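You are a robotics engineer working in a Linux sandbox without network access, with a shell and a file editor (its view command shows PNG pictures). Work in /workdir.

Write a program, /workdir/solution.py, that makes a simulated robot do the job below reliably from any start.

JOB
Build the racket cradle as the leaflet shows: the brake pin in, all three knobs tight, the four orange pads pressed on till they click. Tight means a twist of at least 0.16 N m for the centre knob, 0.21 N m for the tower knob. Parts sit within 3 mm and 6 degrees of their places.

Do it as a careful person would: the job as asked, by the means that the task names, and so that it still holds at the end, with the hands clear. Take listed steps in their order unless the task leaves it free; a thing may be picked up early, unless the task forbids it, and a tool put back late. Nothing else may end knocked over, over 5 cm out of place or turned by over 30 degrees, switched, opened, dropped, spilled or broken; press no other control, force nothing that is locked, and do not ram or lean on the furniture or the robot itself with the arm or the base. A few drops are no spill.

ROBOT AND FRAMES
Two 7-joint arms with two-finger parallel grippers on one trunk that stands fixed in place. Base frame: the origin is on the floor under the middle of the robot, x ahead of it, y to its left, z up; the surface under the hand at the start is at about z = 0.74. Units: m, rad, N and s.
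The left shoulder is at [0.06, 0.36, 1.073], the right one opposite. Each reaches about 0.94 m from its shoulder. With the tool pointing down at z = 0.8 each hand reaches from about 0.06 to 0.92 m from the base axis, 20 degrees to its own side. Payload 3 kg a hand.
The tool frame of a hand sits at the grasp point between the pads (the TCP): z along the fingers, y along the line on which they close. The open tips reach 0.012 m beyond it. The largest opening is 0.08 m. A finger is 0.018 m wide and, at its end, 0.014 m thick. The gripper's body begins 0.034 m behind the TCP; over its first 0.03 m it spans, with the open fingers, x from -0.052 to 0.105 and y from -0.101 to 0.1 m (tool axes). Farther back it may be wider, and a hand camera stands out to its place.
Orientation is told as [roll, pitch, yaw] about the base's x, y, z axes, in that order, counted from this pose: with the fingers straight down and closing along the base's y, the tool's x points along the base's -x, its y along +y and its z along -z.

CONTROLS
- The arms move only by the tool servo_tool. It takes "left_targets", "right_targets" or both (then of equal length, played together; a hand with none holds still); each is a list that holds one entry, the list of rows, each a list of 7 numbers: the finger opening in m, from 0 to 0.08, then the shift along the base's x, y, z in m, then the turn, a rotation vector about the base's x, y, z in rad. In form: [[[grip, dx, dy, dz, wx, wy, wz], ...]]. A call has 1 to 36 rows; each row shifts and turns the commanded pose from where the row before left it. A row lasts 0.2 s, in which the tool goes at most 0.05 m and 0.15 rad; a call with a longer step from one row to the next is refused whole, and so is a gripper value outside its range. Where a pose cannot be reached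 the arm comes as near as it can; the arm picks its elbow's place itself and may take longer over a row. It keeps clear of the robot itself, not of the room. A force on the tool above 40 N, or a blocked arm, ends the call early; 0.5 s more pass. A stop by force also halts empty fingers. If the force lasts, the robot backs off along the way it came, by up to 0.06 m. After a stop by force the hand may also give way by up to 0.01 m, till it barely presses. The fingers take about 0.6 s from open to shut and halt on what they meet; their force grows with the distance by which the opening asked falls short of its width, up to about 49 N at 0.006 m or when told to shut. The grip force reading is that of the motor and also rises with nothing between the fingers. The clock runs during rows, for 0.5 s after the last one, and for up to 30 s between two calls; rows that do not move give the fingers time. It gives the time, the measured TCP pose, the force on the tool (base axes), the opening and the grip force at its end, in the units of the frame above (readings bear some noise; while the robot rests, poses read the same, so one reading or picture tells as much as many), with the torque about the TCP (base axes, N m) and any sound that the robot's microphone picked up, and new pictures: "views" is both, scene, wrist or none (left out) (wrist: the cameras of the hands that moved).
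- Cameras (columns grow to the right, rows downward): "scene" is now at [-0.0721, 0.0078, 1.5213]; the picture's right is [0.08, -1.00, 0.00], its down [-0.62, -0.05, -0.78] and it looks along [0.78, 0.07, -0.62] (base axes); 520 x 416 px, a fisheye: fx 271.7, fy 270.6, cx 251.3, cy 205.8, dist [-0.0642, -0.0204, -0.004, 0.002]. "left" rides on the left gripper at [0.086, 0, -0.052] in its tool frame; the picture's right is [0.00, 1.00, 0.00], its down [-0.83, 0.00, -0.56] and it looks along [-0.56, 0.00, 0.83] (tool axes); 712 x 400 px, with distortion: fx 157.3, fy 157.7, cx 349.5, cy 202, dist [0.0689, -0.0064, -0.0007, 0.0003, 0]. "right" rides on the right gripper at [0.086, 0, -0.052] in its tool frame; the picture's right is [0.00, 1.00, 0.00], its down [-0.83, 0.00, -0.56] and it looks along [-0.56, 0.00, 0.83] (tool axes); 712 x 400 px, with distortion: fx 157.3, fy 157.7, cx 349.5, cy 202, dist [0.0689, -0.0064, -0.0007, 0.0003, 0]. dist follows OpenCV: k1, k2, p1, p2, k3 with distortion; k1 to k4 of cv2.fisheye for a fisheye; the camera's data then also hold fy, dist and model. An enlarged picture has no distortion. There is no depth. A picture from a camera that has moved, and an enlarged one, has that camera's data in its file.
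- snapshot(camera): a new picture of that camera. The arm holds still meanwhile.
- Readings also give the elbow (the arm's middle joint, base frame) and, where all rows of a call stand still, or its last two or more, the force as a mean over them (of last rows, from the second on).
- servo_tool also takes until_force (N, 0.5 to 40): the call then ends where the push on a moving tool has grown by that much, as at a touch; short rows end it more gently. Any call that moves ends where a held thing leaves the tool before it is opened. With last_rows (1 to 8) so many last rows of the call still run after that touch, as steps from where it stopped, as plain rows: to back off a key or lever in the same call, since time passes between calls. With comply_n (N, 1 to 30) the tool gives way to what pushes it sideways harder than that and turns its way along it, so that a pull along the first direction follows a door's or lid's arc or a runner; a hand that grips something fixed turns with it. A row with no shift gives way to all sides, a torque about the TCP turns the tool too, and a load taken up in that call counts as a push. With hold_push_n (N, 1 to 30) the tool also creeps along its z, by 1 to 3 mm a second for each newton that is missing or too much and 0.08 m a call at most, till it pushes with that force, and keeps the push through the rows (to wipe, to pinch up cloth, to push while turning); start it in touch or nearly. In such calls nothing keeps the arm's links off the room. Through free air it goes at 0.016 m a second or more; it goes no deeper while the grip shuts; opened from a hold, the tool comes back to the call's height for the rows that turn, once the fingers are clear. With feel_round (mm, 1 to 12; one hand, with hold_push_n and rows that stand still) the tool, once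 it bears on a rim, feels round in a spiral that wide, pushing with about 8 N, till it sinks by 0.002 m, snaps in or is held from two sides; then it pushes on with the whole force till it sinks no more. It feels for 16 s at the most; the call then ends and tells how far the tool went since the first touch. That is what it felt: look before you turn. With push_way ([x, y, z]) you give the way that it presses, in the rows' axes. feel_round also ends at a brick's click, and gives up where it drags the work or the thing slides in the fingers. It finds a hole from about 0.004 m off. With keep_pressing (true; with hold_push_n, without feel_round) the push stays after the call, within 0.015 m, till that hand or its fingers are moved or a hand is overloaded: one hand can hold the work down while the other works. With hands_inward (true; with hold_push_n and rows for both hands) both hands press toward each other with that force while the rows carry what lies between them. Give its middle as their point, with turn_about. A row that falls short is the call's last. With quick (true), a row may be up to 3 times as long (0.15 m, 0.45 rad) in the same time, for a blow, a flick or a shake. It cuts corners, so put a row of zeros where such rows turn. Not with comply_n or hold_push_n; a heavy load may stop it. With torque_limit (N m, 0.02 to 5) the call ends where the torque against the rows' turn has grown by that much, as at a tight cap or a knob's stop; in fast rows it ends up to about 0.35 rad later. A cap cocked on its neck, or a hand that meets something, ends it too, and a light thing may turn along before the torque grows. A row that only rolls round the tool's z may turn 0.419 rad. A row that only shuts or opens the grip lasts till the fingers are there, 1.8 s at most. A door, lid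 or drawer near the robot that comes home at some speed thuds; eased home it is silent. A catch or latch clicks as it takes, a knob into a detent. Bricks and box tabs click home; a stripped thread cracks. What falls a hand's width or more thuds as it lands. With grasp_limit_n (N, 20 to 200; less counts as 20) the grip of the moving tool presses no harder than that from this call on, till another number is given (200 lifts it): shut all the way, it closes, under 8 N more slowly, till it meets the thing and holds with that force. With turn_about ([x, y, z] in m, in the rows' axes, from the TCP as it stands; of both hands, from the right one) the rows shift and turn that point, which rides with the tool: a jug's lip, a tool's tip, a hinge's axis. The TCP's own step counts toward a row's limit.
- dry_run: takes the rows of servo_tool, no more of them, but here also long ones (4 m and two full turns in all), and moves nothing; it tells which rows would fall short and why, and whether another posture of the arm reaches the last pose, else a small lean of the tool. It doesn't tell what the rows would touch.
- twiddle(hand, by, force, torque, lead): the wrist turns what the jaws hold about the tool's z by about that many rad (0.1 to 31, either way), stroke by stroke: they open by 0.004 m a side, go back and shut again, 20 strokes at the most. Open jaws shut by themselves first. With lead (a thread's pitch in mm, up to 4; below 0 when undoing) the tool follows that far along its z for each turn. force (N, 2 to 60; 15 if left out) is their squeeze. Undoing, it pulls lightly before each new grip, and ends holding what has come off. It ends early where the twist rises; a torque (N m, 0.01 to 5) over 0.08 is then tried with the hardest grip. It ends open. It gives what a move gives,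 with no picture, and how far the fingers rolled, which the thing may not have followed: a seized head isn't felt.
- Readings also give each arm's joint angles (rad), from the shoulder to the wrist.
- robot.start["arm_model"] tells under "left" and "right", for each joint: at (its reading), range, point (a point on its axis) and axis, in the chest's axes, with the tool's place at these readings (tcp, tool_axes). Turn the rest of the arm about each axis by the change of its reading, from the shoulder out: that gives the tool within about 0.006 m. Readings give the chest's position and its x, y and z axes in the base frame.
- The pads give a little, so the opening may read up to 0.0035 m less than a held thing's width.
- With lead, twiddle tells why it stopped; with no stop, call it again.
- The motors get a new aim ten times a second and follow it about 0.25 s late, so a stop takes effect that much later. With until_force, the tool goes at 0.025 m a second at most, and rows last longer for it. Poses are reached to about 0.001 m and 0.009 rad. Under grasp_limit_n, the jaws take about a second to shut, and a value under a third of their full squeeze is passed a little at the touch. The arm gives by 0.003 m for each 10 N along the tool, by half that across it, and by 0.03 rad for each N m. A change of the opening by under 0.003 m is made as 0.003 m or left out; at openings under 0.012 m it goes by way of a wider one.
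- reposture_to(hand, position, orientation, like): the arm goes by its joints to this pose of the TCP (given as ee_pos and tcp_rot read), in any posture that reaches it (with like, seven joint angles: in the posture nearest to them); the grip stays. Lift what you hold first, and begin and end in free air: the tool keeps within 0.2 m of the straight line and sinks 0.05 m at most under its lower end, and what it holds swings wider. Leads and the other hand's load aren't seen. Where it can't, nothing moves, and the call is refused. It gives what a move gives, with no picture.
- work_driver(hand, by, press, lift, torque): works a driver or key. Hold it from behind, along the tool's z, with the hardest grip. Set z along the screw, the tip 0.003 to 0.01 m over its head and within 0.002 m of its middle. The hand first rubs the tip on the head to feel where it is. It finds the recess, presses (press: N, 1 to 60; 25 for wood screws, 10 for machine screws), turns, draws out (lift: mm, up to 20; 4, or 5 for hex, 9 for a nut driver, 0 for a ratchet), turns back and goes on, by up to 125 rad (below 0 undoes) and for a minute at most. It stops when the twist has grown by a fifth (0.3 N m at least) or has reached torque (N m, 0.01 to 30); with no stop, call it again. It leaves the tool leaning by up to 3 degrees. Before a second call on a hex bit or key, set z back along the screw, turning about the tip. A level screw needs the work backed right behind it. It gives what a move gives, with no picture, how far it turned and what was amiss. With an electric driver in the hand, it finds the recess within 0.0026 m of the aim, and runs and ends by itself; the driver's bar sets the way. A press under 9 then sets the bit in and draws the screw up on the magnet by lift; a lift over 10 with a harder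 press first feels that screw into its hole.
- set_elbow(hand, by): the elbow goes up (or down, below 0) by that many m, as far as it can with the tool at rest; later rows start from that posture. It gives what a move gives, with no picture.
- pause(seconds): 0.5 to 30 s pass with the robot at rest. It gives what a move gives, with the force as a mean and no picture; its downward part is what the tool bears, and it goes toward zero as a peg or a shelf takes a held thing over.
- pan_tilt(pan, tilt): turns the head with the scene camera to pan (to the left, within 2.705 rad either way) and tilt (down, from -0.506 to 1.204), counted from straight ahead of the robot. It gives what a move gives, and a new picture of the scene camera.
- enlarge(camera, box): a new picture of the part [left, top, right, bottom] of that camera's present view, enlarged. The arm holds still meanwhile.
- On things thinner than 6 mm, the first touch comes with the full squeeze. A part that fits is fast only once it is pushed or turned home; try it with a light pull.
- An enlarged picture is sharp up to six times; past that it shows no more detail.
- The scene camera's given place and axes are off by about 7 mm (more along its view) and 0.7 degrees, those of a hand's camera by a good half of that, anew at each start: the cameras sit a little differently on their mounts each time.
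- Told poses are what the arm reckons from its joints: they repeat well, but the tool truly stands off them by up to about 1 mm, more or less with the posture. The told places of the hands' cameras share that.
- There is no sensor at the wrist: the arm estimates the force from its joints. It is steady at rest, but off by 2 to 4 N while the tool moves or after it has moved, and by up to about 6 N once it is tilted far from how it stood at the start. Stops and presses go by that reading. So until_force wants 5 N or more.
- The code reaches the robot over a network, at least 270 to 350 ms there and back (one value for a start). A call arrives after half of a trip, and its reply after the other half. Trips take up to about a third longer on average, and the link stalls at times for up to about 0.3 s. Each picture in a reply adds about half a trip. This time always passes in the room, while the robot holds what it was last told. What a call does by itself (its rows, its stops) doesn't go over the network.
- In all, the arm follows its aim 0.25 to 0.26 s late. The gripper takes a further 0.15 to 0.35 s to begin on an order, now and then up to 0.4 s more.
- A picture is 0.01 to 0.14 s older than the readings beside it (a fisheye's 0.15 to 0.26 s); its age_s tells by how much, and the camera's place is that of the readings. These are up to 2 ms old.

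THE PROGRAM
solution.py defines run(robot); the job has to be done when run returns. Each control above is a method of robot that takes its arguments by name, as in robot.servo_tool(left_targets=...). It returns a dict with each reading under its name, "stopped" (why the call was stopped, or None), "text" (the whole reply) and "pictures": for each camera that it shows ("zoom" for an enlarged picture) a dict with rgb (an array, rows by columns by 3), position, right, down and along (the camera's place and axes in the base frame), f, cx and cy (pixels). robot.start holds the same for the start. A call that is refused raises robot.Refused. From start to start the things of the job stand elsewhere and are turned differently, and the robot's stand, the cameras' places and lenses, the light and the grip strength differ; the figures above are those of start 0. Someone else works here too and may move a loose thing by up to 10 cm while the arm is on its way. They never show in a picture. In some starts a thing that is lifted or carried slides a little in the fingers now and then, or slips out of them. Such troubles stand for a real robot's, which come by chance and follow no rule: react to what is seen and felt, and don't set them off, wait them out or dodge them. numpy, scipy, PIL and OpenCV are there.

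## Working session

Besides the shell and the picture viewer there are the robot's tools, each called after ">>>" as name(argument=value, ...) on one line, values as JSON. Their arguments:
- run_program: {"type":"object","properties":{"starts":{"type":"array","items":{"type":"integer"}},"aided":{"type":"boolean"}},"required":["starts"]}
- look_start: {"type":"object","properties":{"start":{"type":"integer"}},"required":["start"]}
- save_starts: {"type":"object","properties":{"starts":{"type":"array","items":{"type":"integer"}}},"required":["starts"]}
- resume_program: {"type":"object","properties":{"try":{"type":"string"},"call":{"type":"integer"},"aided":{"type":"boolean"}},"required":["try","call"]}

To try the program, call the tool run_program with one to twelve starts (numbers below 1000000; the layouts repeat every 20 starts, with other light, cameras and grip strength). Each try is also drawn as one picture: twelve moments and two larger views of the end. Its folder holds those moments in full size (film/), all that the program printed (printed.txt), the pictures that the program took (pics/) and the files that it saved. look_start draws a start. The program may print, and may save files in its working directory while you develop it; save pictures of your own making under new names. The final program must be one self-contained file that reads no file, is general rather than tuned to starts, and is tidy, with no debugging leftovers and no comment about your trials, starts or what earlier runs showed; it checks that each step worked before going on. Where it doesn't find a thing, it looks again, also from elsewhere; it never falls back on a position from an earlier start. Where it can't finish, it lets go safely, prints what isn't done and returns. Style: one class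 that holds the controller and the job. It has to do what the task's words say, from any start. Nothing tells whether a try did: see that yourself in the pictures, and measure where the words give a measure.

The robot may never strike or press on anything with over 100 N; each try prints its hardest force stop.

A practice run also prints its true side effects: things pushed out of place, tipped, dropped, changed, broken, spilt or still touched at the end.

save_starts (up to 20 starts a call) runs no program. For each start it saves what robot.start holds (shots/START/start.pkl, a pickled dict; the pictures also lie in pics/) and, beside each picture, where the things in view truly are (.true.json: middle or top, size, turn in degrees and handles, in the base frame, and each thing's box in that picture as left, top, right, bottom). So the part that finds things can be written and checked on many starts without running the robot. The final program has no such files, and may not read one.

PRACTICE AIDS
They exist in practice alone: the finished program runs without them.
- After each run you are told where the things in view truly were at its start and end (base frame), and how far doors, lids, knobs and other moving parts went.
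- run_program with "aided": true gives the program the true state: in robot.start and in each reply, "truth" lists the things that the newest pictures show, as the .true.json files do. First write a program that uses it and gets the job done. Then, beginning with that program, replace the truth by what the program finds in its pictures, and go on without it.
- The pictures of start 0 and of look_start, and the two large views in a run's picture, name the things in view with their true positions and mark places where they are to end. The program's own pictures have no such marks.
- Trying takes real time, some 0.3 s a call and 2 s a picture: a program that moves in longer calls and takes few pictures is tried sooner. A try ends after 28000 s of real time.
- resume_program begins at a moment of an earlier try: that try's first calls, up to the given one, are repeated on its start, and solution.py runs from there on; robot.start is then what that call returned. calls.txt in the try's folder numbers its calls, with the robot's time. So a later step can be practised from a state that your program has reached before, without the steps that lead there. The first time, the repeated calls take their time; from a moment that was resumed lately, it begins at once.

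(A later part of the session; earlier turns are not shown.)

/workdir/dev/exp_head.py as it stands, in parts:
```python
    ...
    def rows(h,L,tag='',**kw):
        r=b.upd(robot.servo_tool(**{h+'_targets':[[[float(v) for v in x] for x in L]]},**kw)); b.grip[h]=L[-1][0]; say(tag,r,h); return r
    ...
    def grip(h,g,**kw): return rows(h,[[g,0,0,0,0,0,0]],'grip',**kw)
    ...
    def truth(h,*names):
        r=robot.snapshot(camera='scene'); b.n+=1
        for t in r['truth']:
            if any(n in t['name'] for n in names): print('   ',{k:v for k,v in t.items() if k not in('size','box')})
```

>>> resume_program(try="runs/006_start0", call=65, aided=true)

```text
start 0: the program ran to its end; ended at 282 s after 19 calls; force stops 0; side effects: none; picture: runs/007_start0/film.png
truly, at the start (base frame, m): cradle base middle [0.436, 0.152, 0.78], turned 160.0 degrees; thrust ring middle [0.53, -0.251, 0.752], turned -79.0 degrees; turntable bar middle [0.664, 0.099, 0.79], turned -96.0 degrees; brake pin middle [0.364, -0.248, 0.757], turned -17.0 degrees; tower block middle [0.382, -0.336, 0.773], turned 118.0 degrees; shoulder arm middle [0.57, 0.423, 0.776], turned 2.0 degrees; head support middle [0.353, 0.478, 0.775], turned 69.0 degrees; tower block middle [0.468, -0.322, 0.773], turned 57.0 degrees; shoulder arm middle [0.455, 0.419, 0.776], turned 2.0 degrees; head support middle [0.36, 0.365, 0.775], turned -88.0 degrees; centre knob middle [0.602, -0.19, 0.757], turned 90.0 degrees; tower knob middle [0.455, -0.205, 0.757], turned 90.0 degrees; shoulder pad middle [0.482, -0.12, 0.752], turned -9.0 degrees; shoulder pad middle [0.531, -0.182, 0.761], turned -109.0 degrees; tower knob middle [0.357, -0.187, 0.757], turned 65.0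 degrees; shoulder pad middle [0.538, -0.33, 0.761], turned 127.0 degrees
truly, at the end (base frame, m): cradle base middle [0.436, 0.152, 0.78], turned 160.0 degrees; thrust ring middle [0.436, 0.152, 0.784], turned -83.0 degrees; turntable bar middle [0.436, 0.152, 0.839], turned -20.0 degrees; brake pin middle [0.361, -0.247, 0.757], turned -17.0 degrees; tower block middle [0.382, -0.336, 0.773], turned 118.0 degrees; shoulder arm middle [0.57, 0.423, 0.776], turned 2.0 degrees; head support middle [0.353, 0.478, 0.775], turned 69.0 degrees; tower block middle [0.468, -0.322, 0.773], turned 57.0 degrees; shoulder arm middle [0.455, 0.419, 0.776], turned 2.0 degrees; head support middle [0.36, 0.365, 0.775], turned -88.0 degrees; centre knob middle [0.436, 0.152, 0.81], turned -12.0 degrees; tower knob middle [0.455, -0.205, 0.757], turned 90.0 degrees; shoulder pad middle [0.482, -0.12, 0.752], turned -9.0 degrees; shoulder pad middle [0.531, -0.182, 0.761], turned -109.0 degrees; tower knob middle [0.357, -0.187, 0.757], turned 65.0 degrees; shoulder pad middle [0.538, -0.33, 0.761], turned 127.0 degrees
2, 0.822] [0.0, 0.009, -0.208] F [-3.6, 0.1, 0.2] T [0.01, 0.03, 0.23] w 0.0347 49.5 False []
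    {'name': 'centre knob', 'centre': [0.436, 0.152, 0.815], 'yaw': -80.0, 'tilt': 0, 'foot_top_z': [0.806, 0.824]}
6 ccw 164.7 [0.4354, 0.1525, 0.8223] [0.002, 0.008, 0.997] F [-3.2, 1.5, 0.3] T [0.07, 0.04, 0.15] w 0.0347 49.1 False []
    {'name': 'centre knob', 'centre': [0.436, 0.152, 0.815], 'yaw': -11.0, 'tilt': 0, 'foot_top_z': [0.806, 0.824]}
8 grip 166.6 [0.4366, 0.1513, 0.8223] [0.002, 0.008, 0.997] F [-0.7, -1.6, -0.7] T [0.17, 0.01, 0.05] w 0.0456 0.1 False []
9 back 168.2 [0.4367, 0.1523, 0.8225] [0.002, 0.005, 2.606] F [0.4, -0.7, -0.4] T [0.08, 0.11, 0.16] w 0.0456 0.0 False []
10 grip 170.1 [0.4365, 0.1512, 0.8219] [0.004, 0.004, 2.599] F [0.0, -1.8, 0.4] T [0.12, 0.08, 0.08] w 0.0344 48.8 False []
11 cw 172.4 [0.4341, 0.1508, 0.8216] [0.002, 0.007, 0.855] F [-0.9, -3.3, 0.8] T [0.2, -0.01, 0.22] w 0.0344 48.6 True ['stopped in row 5 (right hand): the torque grew by the amount asked; the commanded pose is now the measured one']
    {'name': 'centre knob', 'centre': [0.436, 0.152, 0.815], 'yaw': -109.0, 'tilt': 0, 'foot_top_z': [0.806, 0.824]}
13 cw 174.7 [0.4343, 0.1535, 0.8213] [0.002, 0.005, -1.148] F [0.3, 5.7, -0.6] T [0.01, -0.03, 0.11] w 0.0344 48.6 False []
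    {'name': 'centre knob', 'centre': [0.436, 0.152, 0.815], 'yaw': 136.0, 'tilt': 0, 'foot_top_z': [0.806, 0.824]}
15 twiddle 241.0 [0.4346, 0.1511, 0.8178] [0.009, -0.005, -1.325] F [-1.2, -0.8, -0.1] T [0.14, -0.1, 0.15] w 0.0538 0.1 False ['fingers rolled: 15.882', 'strokes: 6']
    {'name': 'cradle base', 'centre': [0.436, 0.152, 0.78], 'yaw': 160.0, 'tilt': 0, 'foot_top_z': [0.74, 0.819]}
    {'name': 'turntable bar', 'centre': [0.436, 0.152, 0.839], 'yaw': -20.0, 'tilt': 0, 'foot_top_z': [0.789, 0.889]}
    {'name': 'centre knob', 'centre': [0.436, 0.152, 0.811], 'yaw': -54.0, 'tilt': 0, 'foot_top_z': [0.802, 0.82]}
17 twiddle 280.9 [0.4358, 0.1521, 0.8168] [-0.002, 0.0, 0.172] F [-1.3, -0.3, -0.1] T [0.04, -0.03, 0.11] w 0.0538 0.0 True ['fingers rolled: 5.568', 'strokes: 4', 'stopped: the twist at the wrist rose to the torque asked for']
    {'name': 'cradle base', 'centre': [0.436, 0.152, 0.78], 'yaw': 160.0, 'tilt': 0, 'foot_top_z': [0.74, 0.819]}
    {'name': 'turntable bar', 'centre': [0.436, 0.152, 0.839], 'yaw': -20.0, 'tilt': 0, 'foot_top_z': [0.789, 0.889]}
    {'name': 'centre knob', 'centre': [0.436, 0.152, 0.81], 'yaw': -12.0, 'tilt': 0, 'foot_top_z': [0.801, 0.819]}
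```

```bash
cd /workdir; tail -3 runs/007_start0/calls.txt; head -3 runs/007_start0/calls.txt; head -1 runs/007_start0/printed.txt | cut -c1-900
cp dev/exp_head.py solution.py; cat >> solution.py <<'EOF'
    h='right'
    b.grip[h]=.056
    rows(h,[[.046,0,0,0,0,0,.4]]*2)
    grip(h,0)
    for i in range(14):
        rows(h,[[0,0,0,0,0,0,-.04]]+[[0,0,0,0,0,0,0]]*2,'cw')
        if i%2: truth(h,'centre','bar','base')
EOF
```

```text
82 280.9 s twiddle
83 281.2 s snapshot
84 281.7 s enlarge
1 2.3 s servo_tool
2 3.3 s servo_tool
3 4.3 s servo_tool
dict_keys(['stopped', 'text', 'clock', 'left_ee_pos', 'left_tcp_rot', 'left_force', 'left_mean force', 'left_torque', 'left_gripper_width', 'left_grip_force', 'left_joint angles', 'left_elbow', 'right_ee_pos', 'right_tcp_rot', 'right_force', 'right_mean force', 'right_torque', 'right_gripper_width', 'right_grip_force', 'right_joint angles', 'right_elbow', 'chest position', 'chest axes', 'head pan, tilt', 'fingers rolled', 'strokes', 'truth', 'pictures', 'arm_model'])
```

>>> resume_program(try="runs/007_start0", call=82, aided=true)

```text
start 0: the program ran to its end; ended at 307 s after 23 calls; force stops 0; side effects: rc knob is still touched; picture: runs/008_start0/film.png
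truly, at the start (base frame, m): cradle base middle [0.436, 0.152, 0.78], turned 160.0 degrees; thrust ring middle [0.53, -0.251, 0.752], turned -79.0 degrees; turntable bar middle [0.664, 0.099, 0.79], turned -96.0 degrees; brake pin middle [0.364, -0.248, 0.757], turned -17.0 degrees; tower block middle [0.382, -0.336, 0.773], turned 118.0 degrees; shoulder arm middle [0.57, 0.423, 0.776], turned 2.0 degrees; head support middle [0.353, 0.478, 0.775], turned 69.0 degrees; tower block middle [0.468, -0.322, 0.773], turned 57.0 degrees; shoulder arm middle [0.455, 0.419, 0.776], turned 2.0 degrees; head support middle [0.36, 0.365, 0.775], turned -88.0 degrees; centre knob middle [0.602, -0.19, 0.757], turned 90.0 degrees; tower knob middle [0.455, -0.205, 0.757], turned 90.0 degrees; shoulder pad middle [0.482, -0.12, 0.752], turned -9.0 degrees; shoulder pad middle [0.531, -0.182, 0.761], turned -109.0 degrees; tower knob middle [0.357, -0.187, 0.757], turned 65.0 degrees; shoulder pad middle [0.538, -0.33, 0.761], turned 127.0 degrees
truly, at the end (base frame, m): cradle base middle [0.436, 0.152, 0.78], turned 160.0 degrees; thrust ring middle [0.436, 0.152, 0.784], turned -83.0 degrees; turntable bar middle [0.436, 0.152, 0.839], turned -20.0 degrees; brake pin middle [0.361, -0.247, 0.757], turned -17.0 degrees; tower block middle [0.382, -0.336, 0.773], turned 118.0 degrees; shoulder arm middle [0.57, 0.423, 0.776], turned 2.0 degrees; head support middle [0.353, 0.478, 0.775], turned 69.0 degrees; tower block middle [0.468, -0.322, 0.773], turned 57.0 degrees; shoulder arm middle [0.455, 0.419, 0.776], turned 2.0 degrees; head support middle [0.36, 0.365, 0.775], turned -88.0 degrees; centre knob middle [0.436, 0.152, 0.81], turned -12.0 degrees; tower knob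 middle [0.455, -0.205, 0.757], turned 90.0 degrees; shoulder pad middle [0.531, -0.182, 0.761], turned -109.0 degrees; tower knob middle [0.357, -0.187, 0.757], turned 65.0 degrees; shoulder pad middle [0.476, -0.259, 0.761], turned -172.0 degrees; arm board middle [0.476, 0.42, 0.746], turned -88.0 degrees
9]}
    {'name': 'centre knob', 'centre': [0.436, 0.152, 0.81], 'yaw': -12.0, 'tilt': 0, 'foot_top_z': [0.801, 0.819]}
12 cw 295.2 [0.4356, 0.1523, 0.8173] [-0.002, -0.004, 0.721] F [0.1, -0.8, -1.4] T [0.11, 0.08, 0.94] w 0.0367 49.1 False []
13 cw 296.6 [0.4355, 0.1522, 0.8172] [-0.002, -0.002, 0.683] F [-0.7, -0.3, -1.2] T [0.0, 0.01, 0.87] w 0.037 48.9 False []
    {'name': 'cradle base', 'centre': [0.436, 0.152, 0.78], 'yaw': 160.0, 'tilt': 0, 'foot_top_z': [0.74, 0.819]}
    {'name': 'turntable bar', 'centre': [0.436, 0.152, 0.839], 'yaw': -20.0, 'tilt': 0, 'foot_top_z': [0.789, 0.889]}
    {'name': 'centre knob', 'centre': [0.436, 0.152, 0.81], 'yaw': -12.0, 'tilt': 0, 'foot_top_z': [0.801, 0.819]}
15 cw 298.5 [0.4355, 0.1522, 0.8173] [-0.002, -0.009, 0.639] F [-0.1, -0.8, 0.3] T [0.09, 0.06, 0.81] w 0.037 48.9 False []
16 cw 299.9 [0.4354, 0.1521, 0.8172] [-0.004, -0.004, 0.593] F [-1.0, -1.1, 0.4] T [0.11, 0.0, 0.72] w 0.037 49.5 False []
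    {'name': 'cradle base', 'centre': [0.436, 0.152, 0.78], 'yaw': 160.0, 'tilt': 0, 'foot_top_z': [0.74, 0.819]}
    {'name': 'turntable bar', 'centre': [0.436, 0.152, 0.839], 'yaw': -20.0, 'tilt': 0, 'foot_top_z': [0.789, 0.889]}
    {'name': 'centre knob', 'centre': [0.436, 0.152, 0.81], 'yaw': -12.0, 'tilt': 0, 'foot_top_z': [0.801, 0.819]}
18 cw 301.7 [0.4359, 0.1526, 0.8172] [-0.002, -0.002, 0.556] F [-1.8, 0.6, -0.1] T [0.1, 0.04, 0.59] w 0.037 49.2 False []
19 cw 303.1 [0.436, 0.1526, 0.8172] [-0.002, -0.002, 0.508] F [-0.3, -1.5, -0.5] T [0.13, 0.08, 0.63] w 0.037 49.5 False []
    {'name': 'cradle base', 'centre': [0.436, 0.152, 0.78], 'yaw': 160.0, 'tilt': 0, 'foot_top_z': [0.74, 0.819]}
    {'name': 'turntable bar', 'centre': [0.436, 0.152, 0.839], 'yaw': -20.0, 'tilt': 0, 'foot_top_z': [0.789, 0.889]}
    {'name': 'centre knob', 'centre': [0.436, 0.152, 0.81], 'yaw': -12.0, 'tilt': 0, 'foot_top_z': [0.801, 0.819]}
21 cw 304.9 [0.436, 0.1525, 0.8172] [-0.002, -0.002, 0.471] F [-0.4, 0.2, -1.6] T [0.02, 0.07, 0.54] w 0.037 48.7 False []
22 cw 306.4 [0.4359, 0.1525, 0.8173] [-0.002, -0.009, 0.424] F [-0.5, -1.3, -1.0] T [-0.03, 0.03, 0.34] w 0.0367 48.5 False []
    {'name': 'cradle base', 'centre': [0.436, 0.152, 0.78], 'yaw': 160.0, 'tilt': 0, 'foot_top_z': [0.74, 0.819]}
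    {'name': 'turntable bar', 'centre': [0.436, 0.152, 0.839], 'yaw': -20.0, 'tilt': 0, 'foot_top_z': [0.789, 0.889]}
    {'name': 'centre knob', 'centre': [0.436, 0.152, 0.81], 'yaw': -12.0, 'tilt': 0, 'foot_top_z': [0.801, 0.819]}
```

```bash
cd /workdir; cut -c1-250 runs/008_start0/printed.txt | sed "s/'foot_top_z.*//"
```

```text
1  282.2 [0.4357, 0.1527, 0.8172] [-0.007, -0.007, 0.983] F [-1.8, -0.1, 0.2] T [-0.03, -0.21, 0.04] w 0.0459 0.2 False []
2 grip 284.1 [0.4354, 0.1523, 0.8173] [-0.007, -0.007, 0.976] F [-1.8, -0.4, -1.1] T [0.05, -0.11, 0.21] w 0.0347 49.4 False []
3 cw 285.5 [0.4354, 0.1523, 0.8173] [-0.005, -0.007, 0.97] F [-2.1, -2.0, 0.4] T [0.05, -0.14, 1.06] w 0.0347 49.3 False []
4 cw 286.9 [0.4356, 0.1525, 0.8173] [-0.003, -0.005, 0.932] F [0.0, 0.1, -0.4] T [0.08, 0.04, 1.24] w 0.0347 48.6 False []
    {'name': 'cradle base', 'centre': [0.436, 0.152, 0.78], 'yaw': 160.0, 'tilt': 0, 
    {'name': 'turntable bar', 'centre': [0.436, 0.152, 0.839], 'yaw': -20.0, 'tilt': 0, 
    {'name': 'centre knob', 'centre': [0.436, 0.152, 0.81], 'yaw': -12.0, 'tilt': 0, 
6 cw 288.7 [0.4355, 0.1523, 0.8173] [-0.004, -0.003, 0.892] F [-0.8, -2.1, -0.3] T [0.13, -0.03, 1.34] w 0.0353 48.7 False []
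7 cw 290.1 [0.4355, 0.1523, 0.8173] [-0.002, -0.004, 0.846] F [-0.1, -1.5, -0.1] T [0.08, 0.02, 1.28] w 0.0358 49.2 False []
    {'name': 'cradle base', 'centre': [0.436, 0.152, 0.78], 'yaw': 160.0, 'tilt': 0, 
    {'name': 'turntable bar', 'centre': [0.436, 0.152, 0.839], 'yaw': -20.0, 'tilt': 0, 
    {'name': 'centre knob', 'centre': [0.436, 0.152, 0.81], 'yaw': -12.0, 'tilt': 0, 
9 cw 292.0 [0.4356, 0.1523, 0.8173] [-0.002, -0.001, 0.806] F [1.1, -2.2, -0.6] T [0.11, 0.08, 1.14] w 0.0361 49.0 False []
10 cw 293.4 [0.4356, 0.1523, 0.8173] [-0.003, -0.005, 0.764] F [0.1, -1.4, -0.9] T [0.1, 0.08, 1.01] w 0.0364 48.4 False []
    {'name': 'cradle base', 'centre': [0.436, 0.152, 0.78], 'yaw': 160.0, 'tilt': 0, 
    {'name': 'turntable bar', 'centre': [0.436, 0.152, 0.839], 'yaw': -20.0, 'tilt': 0, 
    {'name': 'centre knob', 'centre': [0.436, 0.152, 0.81], 'yaw': -12.0, 'tilt': 0, 
12 cw 295.2 [0.4356, 0.1523, 0.8173] [-0.002, -0.004, 0.721] F [0.1, -0.8, -1.4] T [0.11, 0.08, 0.94] w 0.0367 49.1 False []
13 cw 296.6 [0.4355, 0.1522, 0.8172] [-0.002, -0.002, 0.683] F [-0.7, -0.3, -1.2] T [0.0, 0.01, 0.87] w 0.037 48.9 False []
    {'name': 'cradle base', 'centre': [0.436, 0.152, 0.78], 'yaw': 160.0, 'tilt': 0, 
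    {'name': 'turntable bar', 'centre': [0.436, 0.152, 0.839], 'yaw': -20.0, 'tilt': 0, 
    {'name': 'centre knob', 'centre': [0.436, 0.152, 0.81], 'yaw': -12.0, 'tilt': 0, 
15 cw 298.5 [0.4355, 0.1522, 0.8173] [-0.002, -0.009, 0.639] F [-0.1, -0.8, 0.3] T [0.09, 0.06, 0.81] w 0.037 48.9 False []
16 cw 299.9 [0.4354, 0.1521, 0.8172] [-0.004, -0.004, 0.593] F [-1.0, -1.1, 0.4] T [0.11, 0.0, 0.72] w 0.037 49.5 False []
    {'name': 'cradle base', 'centre': [0.436, 0.152, 0.78], 'yaw': 160.0, 'tilt': 0, 
    {'name': 'turntable bar', 'centre': [0.436, 0.152, 0.839], 'yaw': -20.0, 'tilt': 0, 
    {'name': 'centre knob', 'centre': [0.436, 0.152, 0.81], 'yaw': -12.0, 'tilt': 0, 
18 cw 301.7 [0.4359, 0.1526, 0.8172] [-0.002, -0.002, 0.556] F [-1.8, 0.6, -0.1] T [0.1, 0.04, 0.59] w 0.037 49.2 False []
19 cw 303.1 [0.436, 0.1526, 0.8172] [-0.002, -0.002, 0.508] F [-0.3, -1.5, -0.5] T [0.13, 0.08, 0.63] w 0.037 49.5 False []
    {'name': 'cradle base', 'centre': [0.436, 0.152, 0.78], 'yaw': 160.0, 'tilt': 0, 
    {'name': 'turntable bar', 'centre': [0.436, 0.152, 0.839], 'yaw': -20.0, 'tilt': 0, 
    {'name': 'centre knob', 'centre': [0.436, 0.152, 0.81], 'yaw': -12.0, 'tilt': 0, 
21 cw 304.9 [0.436, 0.1525, 0.8172] [-0.002, -0.002, 0.471] F [-0.4, 0.2, -1.6] T [0.02, 0.07, 0.54] w 0.037 48.7 False []
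22 cw 306.4 [0.4359, 0.1525, 0.8173] [-0.002, -0.009, 0.424] F [-0.5, -1.3, -1.0] T [-0.03, 0.03, 0.34] w 0.0367 48.5 False []
    {'name': 'cradle base', 'centre': [0.436, 0.152, 0.78], 'yaw': 160.0, 'tilt': 0, 
    {'name': 'turntable bar', 'centre': [0.436, 0.152, 0.839], 'yaw': -20.0, 'tilt': 0, 
    {'name': 'centre knob', 'centre': [0.436, 0.152, 0.81], 'yaw': -12.0, 'tilt': 0, 
```

```bash
cd /workdir; ls; ls dev; wc -l dev/*.py
```

```text
dev
pics
runs
shots
solution.py
start0
__pycache__
exp_head.py
g0.py
kin.py
m1.py
m2.py
m3.py
m4.py
m5.py
m6.py
m7.py
meas.py
rb.py
sheet.py
   43 dev/exp_head.py
   64 dev/g0.py
   25 dev/kin.py
   18 dev/m1.py
   16 dev/m2.py
   25 dev/m3.py
   29 dev/m4.py
   13 dev/m5.py
   29 dev/m6.py
   31 dev/m7.py
   55 dev/meas.py
   34 dev/rb.py
   14 dev/sheet.py
  396 total
```

```bash
cd /workdir; cat dev/rb.py dev/kin.py dev/exp_head.py
```

```text
import numpy as np, time
from scipy.spatial.transform import Rotation as Rot
R0=np.diag([-1.,1,-1])
def rz(a): return Rot.from_euler('z',a).as_matrix()
def ry(a): return Rot.from_euler('y',a).as_matrix()
def rx(a): return Rot.from_euler('x',a).as_matrix()
class RB:
    def __init__(s,robot):
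        s.r=robot; s.last=robot.start; s.grip={'left':.08,'right':.08}; s.st=dict(robot.start); s.n=0
    def upd(s,r):
        s.last=r; s.st.update(r); s.n+=1; return r
    def pose(s,h):
        return np.array(s.st[h+'_ee_pos']), Rot.from_euler('xyz',s.st[h+'_tcp_rot']).as_matrix()@R0
    def move(s,h,p=None,R=None,grip=None,step=.045,**kw):
        p0,Ra=s.pose(h)
        p=p0 if p is None else np.array(p,float); R=Ra if R is None else R
        if grip is not None: s.grip[h]=grip
        d=p-p0; w=Rot.from_matrix(R@Ra.T).as_rotvec()
        n=max(1,int(np.ceil(max(np.linalg.norm(d)/step,np.linalg.norm(w)/.14))))
        rows=[[s.grip[h],*(d/n),*(w/n)]]*n
        rows=[[float(v) for v in r] for r in rows]
        for i in range(0,n,36):
            r=s.upd(s.r.servo_tool(**{h+'_targets':[rows[i:i+36]]},**kw))
            if r['stopped']: break
        return r
    def zoom(s,cam,box):
        return s.upd(s.r.enlarge(camera=cam,box=[int(v) for v in box]))
    def zoomat(s,h,P,z=4):
        p,R=s.pose(h)
        c=p+R@np.array([.086,0,-.052]); A=np.array([[0,1,0],[-.826,0,-.5635],[-.5635,0,.826]])@R.T
        v=A@(np.array(P)-c); x=v[:2]/v[2]; r2=x@x; x=x*(1+.0689*r2-.0064*r2*r2)
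        u=x*157.5+[349.5,202]; hw=712/z/2
        u=np.clip(u,[hw,hw],[712-hw,400-hw])
        return s.zoom(h,[u[0]-hw,u[1]-hw,u[0]+hw,u[1]+hw])
import numpy as np
from scipy.spatial.transform import Rotation as Rot
def skew(a): return np.array([[0,-a[2],a[1]],[a[2],0,-a[0]],[-a[1],a[0],0]])
class Arm:
    def __init__(s,start,h):
        m=start['arm_model'][h]; C=np.array(start['chest axes']).T; c=np.array(start['chest position'])
        s.at=np.array(m['at']); s.lim=np.array(m['range']); s.pt=np.array(m['point'])@C.T+c
        s.ax=np.array(m['axis'])@C.T; s.ax/=np.linalg.norm(s.ax,axis=1)[:,None]
        s.tcp=C@np.array(m['tcp'])+c; s.R=Rot.from_matrix(C@np.array(m['tool_axes']).T).as_matrix()
        s.K=np.array([skew(a) for a in s.ax]); s.K2=s.K@s.K
    def fk(s,q):
        d=q-s.at; E=np.eye(3)+np.sin(d)[:,None,None]*s.K+(1-np.cos(d))[:,None,None]*s.K2
        R=np.eye(3); t=np.zeros(3); P=np.zeros((7,3)); A=np.zeros((7,3))
        for i in range(7):
            P[i]=R@s.pt[i]+t; A[i]=R@s.ax[i]; R=R@E[i]; t=P[i]-R@s.pt[i]
        p=R@s.tcp+t
        return p,R@s.R,np.vstack([np.cross(A,p-P).T,A.T]),P
    def ik(s,p,R,q,it=40):
        q=np.array(q,float)
        for _ in range(it):
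            a,B,J,_=s.fk(q); e=np.r_[p-a,Rot.from_matrix(R@B.T).as_rotvec()]
            if np.abs(e).max()<1e-4: break
            dq=J.T@np.linalg.solve(J@J.T+1e-4*np.eye(6),e)
            q=np.clip(q+dq/max(1,np.abs(dq).max()/.3),s.lim[:,0],s.lim[:,1])
        return q,np.abs(e).max()
import sys,os,time
sys.path.insert(0,'/workdir/dev')
from rb import *
from kin import Arm
def run(robot):
    import pickle; S0=pickle.load(open('/workdir/shots/0/start.pkl','rb')); b=RB(robot); A={h:Arm(S0,h) for h in ('left','right')}
    def go(h,p,R,via=None):
        p0,Ra=b.pose(h); q=np.array(b.st[h+'_joint angles'])
        w=Rot.from_matrix(R@Ra.T).as_rotvec()
        for t in np.linspace(0,1,12)[1:]:
            q,e=A[h].ik(p0+t*(np.array(p)-p0),Rot.from_rotvec(w*t).as_matrix()@Ra,q)
        r=b.move(h,p,R)
        qa=np.array(b.st[h+'_joint angles'])
        print(b.n,h,'err',np.round(b.pose(h)[0]-p,4),np.round(Rot.from_matrix(b.pose(h)[1]@R.T).as_rotvec(),3),'pred',q.round(2),round(e,4),'act',qa.round(2),'fk',(A[h].fk(qa)[0]-b.pose(h)[0]).round(4))
        ex=[l for l in r['text'].split('\n') if not l.startswith(('left_','right_','clock','chest','head'))]
        print('   ',ex)
    def zoomat(h,P,z):
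        p,R=b.pose(h)
        c=p+R@np.array([.086,0,-.052]); M=np.array([[0,1,0],[-.826,0,-.5635],[-.5635,0,.826]])@R.T
        v=M@(np.array(P)-c); x=v[:2]/v[2]; r2=x@x; x=x*(1+.0689*r2-.0064*r2*r2)
        u=x*157.5+[349.5,202]; hw=np.array([356,200])/z
        u=np.clip(u,hw,[712,400]-hw)
        return b.zoom(h,[*(u-hw),*(u+hw)])
    def look(h,P,yaw,dz,z=4,back=0.0,tilt=0,more=()):
        R=rz(np.radians(yaw))@R0@ry(np.radians(tilt))
        go(h,np.array(P)-R@np.array([back,0,dz]),R)
        zoomat(h,P,z)
        for Q,zz in more: zoomat(h,Q,zz)
    def say(tag,r,h):
        ex=[l for l in r['text'].split('\n') if not l.startswith(('left','right','clock','chest','head'))]
        print(b.n,tag,r.get('clock'),r.get(h+'_ee_pos'),r.get(h+'_tcp_rot'),'F',r.get(h+'_force'),'T',r.get(h+'_torque'),'w',r.get(h+'_gripper_width'),r.get(h+'_grip_force'),bool(r['stopped']),[e[:150] for e in ex])
    def rows(h,L,tag='',**kw):
        r=b.upd(robot.servo_tool(**{h+'_targets':[[[float(v) for v in x] for x in L]]},**kw)); b.grip[h]=L[-1][0]; say(tag,r,h); return r
    def mv(h,p,R=None,tag='',**kw):
        r=b.move(h,p,R,**kw); say(tag,r,h); return r
    def fine(h,p,R):
        for i in range(2): mv(h,p,R,'fine')
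    def grip(h,g,**kw): return rows(h,[[g,0,0,0,0,0,0]],'grip',**kw)
    def Y(a): return rz(np.radians(a))@R0
    def truth(h,*names):
        r=robot.snapshot(camera='scene'); b.n+=1
        for t in r['truth']:
            if any(n in t['name'] for n in names): print('   ',{k:v for k,v in t.items() if k not in('size','box')})
```

```bash
cd /workdir; cat dev/g0.py dev/meas.py dev/sheet.py
```

```text
"""first version of geometry + edge matching, for measuring shapes"""
import numpy as np, cv2, json
from types import SimpleNamespace as NS
from scipy.spatial.transform import Rotation as Rot
def unit(v): return v/np.linalg.norm(v,axis=-1,keepdims=True)
def circle(r,x=0,y=0,n=36):
    a=np.arange(n)*2*np.pi/n; return np.c_[x+r*np.cos(a),y+r*np.sin(a)]
def rect(x0,x1,y0,y1): return np.array([[x0,y0],[x1,y0],[x1,y1],[x0,y1]],float)
def prism(lo,z0,z1,hi=None,k=(8,4),edges='tbs'):
    hi=lo if hi is None else hi; n=len(lo)
    a=np.c_[lo,np.full(n,z0)]; b=np.c_[hi,np.full(n,z1)]
    side=unit(np.cross(np.roll(a,-1,0)-a,b-a)); N=np.r_[side,[[0,0,-1],[0,0,1.]]]
    d=np.r_[(side*a).sum(1),-z0,z1]; smooth=n>12; E=[]
    for ring,cap,t in ((a,N[-2],'b'),(b,N[-1],'t')):
        if t not in edges: continue
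        T=np.roll(ring,-1,0)-ring; m=1 if smooth else k[0]
        for s in (np.arange(m)+.5)/m: E.append(np.c_[ring+s*T,unit(T),side,np.tile(cap,(n,1)),np.zeros(n)])
    if 's' in edges:
        for s in (np.arange(k[1])+.5)/k[1]: E.append(np.c_[a+s*(b-a),unit(b-a),side,np.roll(side,1,0),np.full(n,smooth)])
    return NS(V=np.r_[a,b],N=N,d=d,E=np.vstack(E) if E else np.zeros((0,13)))
def cyl(r,z0,z1,x=0,y=0,r1=None,k=5,edges='tbs'): return prism(circle(r,x,y),z0,z1,circle(r if r1 is None else r1,x,y),(1,k),edges)
def rim(r,z,x=0,y=0,up=1,n=24):
    c=circle(1,0,0,n); u=np.tile([0,0,up],(n,1))
    return NS(V=None,E=np.c_[c*r+[x,y],np.full(n,z),-c[:,1],c[:,0],np.zeros(n),u,u,np.zeros(n)])
def edges_of(S): return np.vstack([s.E for s in S])
def inside(S,P):
    r=np.zeros(len(P),bool)
    for s in S:
        if s.V is not None: r|=((P@s.N.T-s.d).max(1)<0)
    return r
def blocked(S,P,c,eps=.3):
    r=np.zeros(len(P),bool); D=c-P
    for s in S:
        if s.V is None: continue
        h=s.d-eps-P@s.N.T; v=D@s.N.T; t=h/np.where(np.abs(v)<1e-9,1e-9,v)
        r|=np.maximum(np.where(v<0,t,0).max(1),0)<np.minimum(np.where(v>=0,t,1).min(1),1)
    return r
def visible(S,c):
    E=edges_of(S); P=E[:,:3]; D=unit(c-P); a=(D*E[:,6:9]).sum(1); b=(D*E[:,9:12]).sum(1)
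    ok=np.where(E[:,12]>0,a*b<0,np.maximum(a,b)>.05)
    n1,n2=E[:,6:9]*.2,E[:,9:12]*.2
    cnt=sum(inside(S,P+i*n1+j*n2).astype(int) for i in(-1,1) for j in (-1,1))
    perp=np.abs((n1*n2).sum(1))<.01
    ok&=~(perp&(cnt%2==0))
    return ok&~blocked(S,P,c)
def load(f):
    j=json.load(open(f.replace('.png','.json'))); im=cv2.imread(f)[:,:,::-1]
    g=cv2.GaussianBlur(np.sqrt(im.astype(np.float32)+4),(0,0),.7)
    return NS(rgb=im,g=g,c=np.array(j['position'])*1000,R=Rot.from_matrix(np.array([j['right'],j['down'],j['along']])).as_matrix(),f=j['f'],pp=np.array([j['cx'],j['cy']]),name=f)
def cam(v,dl):
    return Rot.from_rotvec(dl[3:]*1e-3).as_matrix()@v.R, v.c+dl[:3]@v.R
def proj(v,dl,P):
    R,c=cam(v,dl); X=(P-c)@R.T; return X[:,:2]/np.maximum(X[:,2:],1)*v.f+v.pp
def search(v,u,n,w):
    s=np.arange(-w-1,w+1.01,.5); t=np.c_[-n[:,1],n[:,0]]
    pr=0
    for o in (-1.5,0,1.5):
        X=(u[:,None]+s[None,:,None]*n[:,None]+o*t[:,None]).astype(np.float32)
        pr=pr+cv2.remap(v.g,X[...,0],X[...,1],cv2.INTER_LINEAR)/3
    G=np.linalg.norm(pr[:,2:]-pr[:,:-2],axis=2); s=s[1:-1]
    pk=(G[:,1:-1]>G[:,:-2])&(G[:,1:-1]>=G[:,2:])
    sc=np.where(pk,np.minimum(G[:,1:-1],1.5)*np.exp(-.5*(s[1:-1]/w/.7)**2),0); i=sc.argmax(1)+1; r=np.arange(len(u))
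    a,b,c=G[r,i-1],G[r,i],G[r,i+1]; off=s[i]+.25*(a-c)/np.minimum(a-2*b+c,-1e-6)
    return off,np.where(sc.max(1)>0,b,0)
import sys; sys.path.insert(0,'/workdir/dev')
from g0 import *
from scipy.optimize import least_squares
def pose(p,name):
    R=Rot.from_euler('xyz',[p.get(name+'.rx',0),p.get(name+'.ry',0),p[name+'.yaw']],degrees=True).as_matrix()
    return R,np.array([p[name+'.x'],p[name+'.y'],p[name+'.z']])
def dl(p,c):
    if isinstance(c,tuple): return dl(p,c[0])+np.array([p.get(f'v{c[1]}_{i}',0) for i in range(3)]+[0,0,0])
    return np.array([p[f'{c}{i}'] for i in range(6)])
def nuis(p,obs):
    K=sorted({f'v{o[1][1]}_{i}' for o in obs for i in range(3)})
    for k in K: p.setdefault(k,0)
    return K
def fit(p,free,obs,ws,prior={}):
    """obs: (view, cam, thing name, shape fn)"""
    p=dict(p); p0=dict(p)
    for w in ws:
        M=[]
        for v,c,name,fn in obs:
            S=fn(p); R,t=pose(p,name); E=edges_of(S); cc=(cam(v,dl(p,c))[1]-t)@R
            ok=visible(S,cc); P=E[:,:3]@R.T+t; u=proj(v,dl(p,c),P); d=unit(proj(v,dl(p,c),P+E[:,3:6]@R.T*.1)-u+1e-12)
            H,W=v.rgb.shape[:2]; ok&=(u>w+3).all(1)&(u<[W-w-3,H-w-3]).all(1)
            idx=np.where(ok)[0]
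            if not len(idx): M.append(None); continue
            n=np.c_[-d[:,1],d[:,0]][idx]; off,g=search(v,u[idx],n,w); k=g>.15
            M.append((idx[k],n[k],(u[idx]+off[:,None]*n)[k],np.minimum(g[k],.6)/.6))
        def res(x):
            q=dict(p); q.update(zip(free,x)); out=[]; C={}
            for (v,c,name,fn),m in zip(obs,M):
                if m is None: continue
                if fn not in C: C[fn]=edges_of(fn(q))[:,:3]
                R,t=pose(q,name); out.append(((proj(v,dl(q,c),C[fn][m[0]]@R.T+t)-m[2])*m[1]).sum(1)*m[3])
            out.append(np.array([(q[k]*1.0 if k[0]=='v' else (q[k]-p0[k])*.03) for k in free]))
            return np.concatenate(out)
        r=least_squares(res,[p[k] for k in free],loss='cauchy',f_scale=max(.5,w/5),max_nfev=8,diff_step=None)
        p.update(zip(free,r.x))
    print('median',np.median(np.abs(r.fun)).round(3),len(r.fun)); print({k:round(float(p[k]),2) for k in free if k[0]!='v'})
    return p
def draw(p,obs,out,cols=2,scale=1):
    ims={}
    for v,c,name,fn in obs:
        im=ims.setdefault(v.name,np.ascontiguousarray(cv2.resize((255*(v.rgb/255)**.7).astype(np.uint8),None,fx=scale,fy=scale,interpolation=cv2.INTER_CUBIC)[:,:,::-1]))
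        S=fn(p); R,t=pose(p,name); E=edges_of(S); ok=visible(S,(cam(v,dl(p,c))[1]-t)@R)
        for u in proj(v,dl(p,c),E[ok,:3]@R.T+t):
            if np.abs(u).max()<3000: cv2.circle(im,tuple(int(x) for x in ((u+.5)*scale-.5)*16),20,(255,0,255),-1,cv2.LINE_AA,4)
    L=list(ims.values())
    while len(L)%cols: L.append(L[0]*0)
    cv2.imwrite(out,np.vstack([np.hstack(L[i:i+cols]) for i in range(0,len(L),cols)]))
def back(v,d,u,z):
    R,c=cam(v,d); r=np.r_[(np.array(u)-v.pp)/v.f,1]@R; return c+r*(z-c[2])/r[2]
def tri(L):
    A=np.zeros((3,3)); b=np.zeros(3)
    for v,d,u in L:
        R,c=cam(v,d); r=unit(np.r_[(np.array(u)-v.pp)/v.f,1]@R); Q=np.eye(3)-np.outer(r,r); A+=Q; b+=Q@c
    return np.linalg.solve(A,b)
import sys
from PIL import Image, ImageDraw
def sheet(files,out,cols=2,scale=1.0):
    ims=[Image.open(f).convert('RGB') for f in files]
    w=int(max(i.width for i in ims)*scale);h=int(max(i.height for i in ims)*scale)
    rows=(len(ims)+cols-1)//cols
    W=Image.new('RGB',(w*cols,h*rows))
    for k,(im,f) in enumerate(zip(ims,files)):
        im=im.resize((int(im.width*scale),int(im.height*scale)),Image.LANCZOS)
        ImageDraw.Draw(im).text((2,2),f.split('/')[-1],fill=(255,0,255))
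        W.paste(im,((k%cols)*w,(k//cols)*h))
    W.save(out)
if __name__=='__main__':
    sheet(sys.argv[4:],sys.argv[1],int(sys.argv[2]),float(sys.argv[3]))
```

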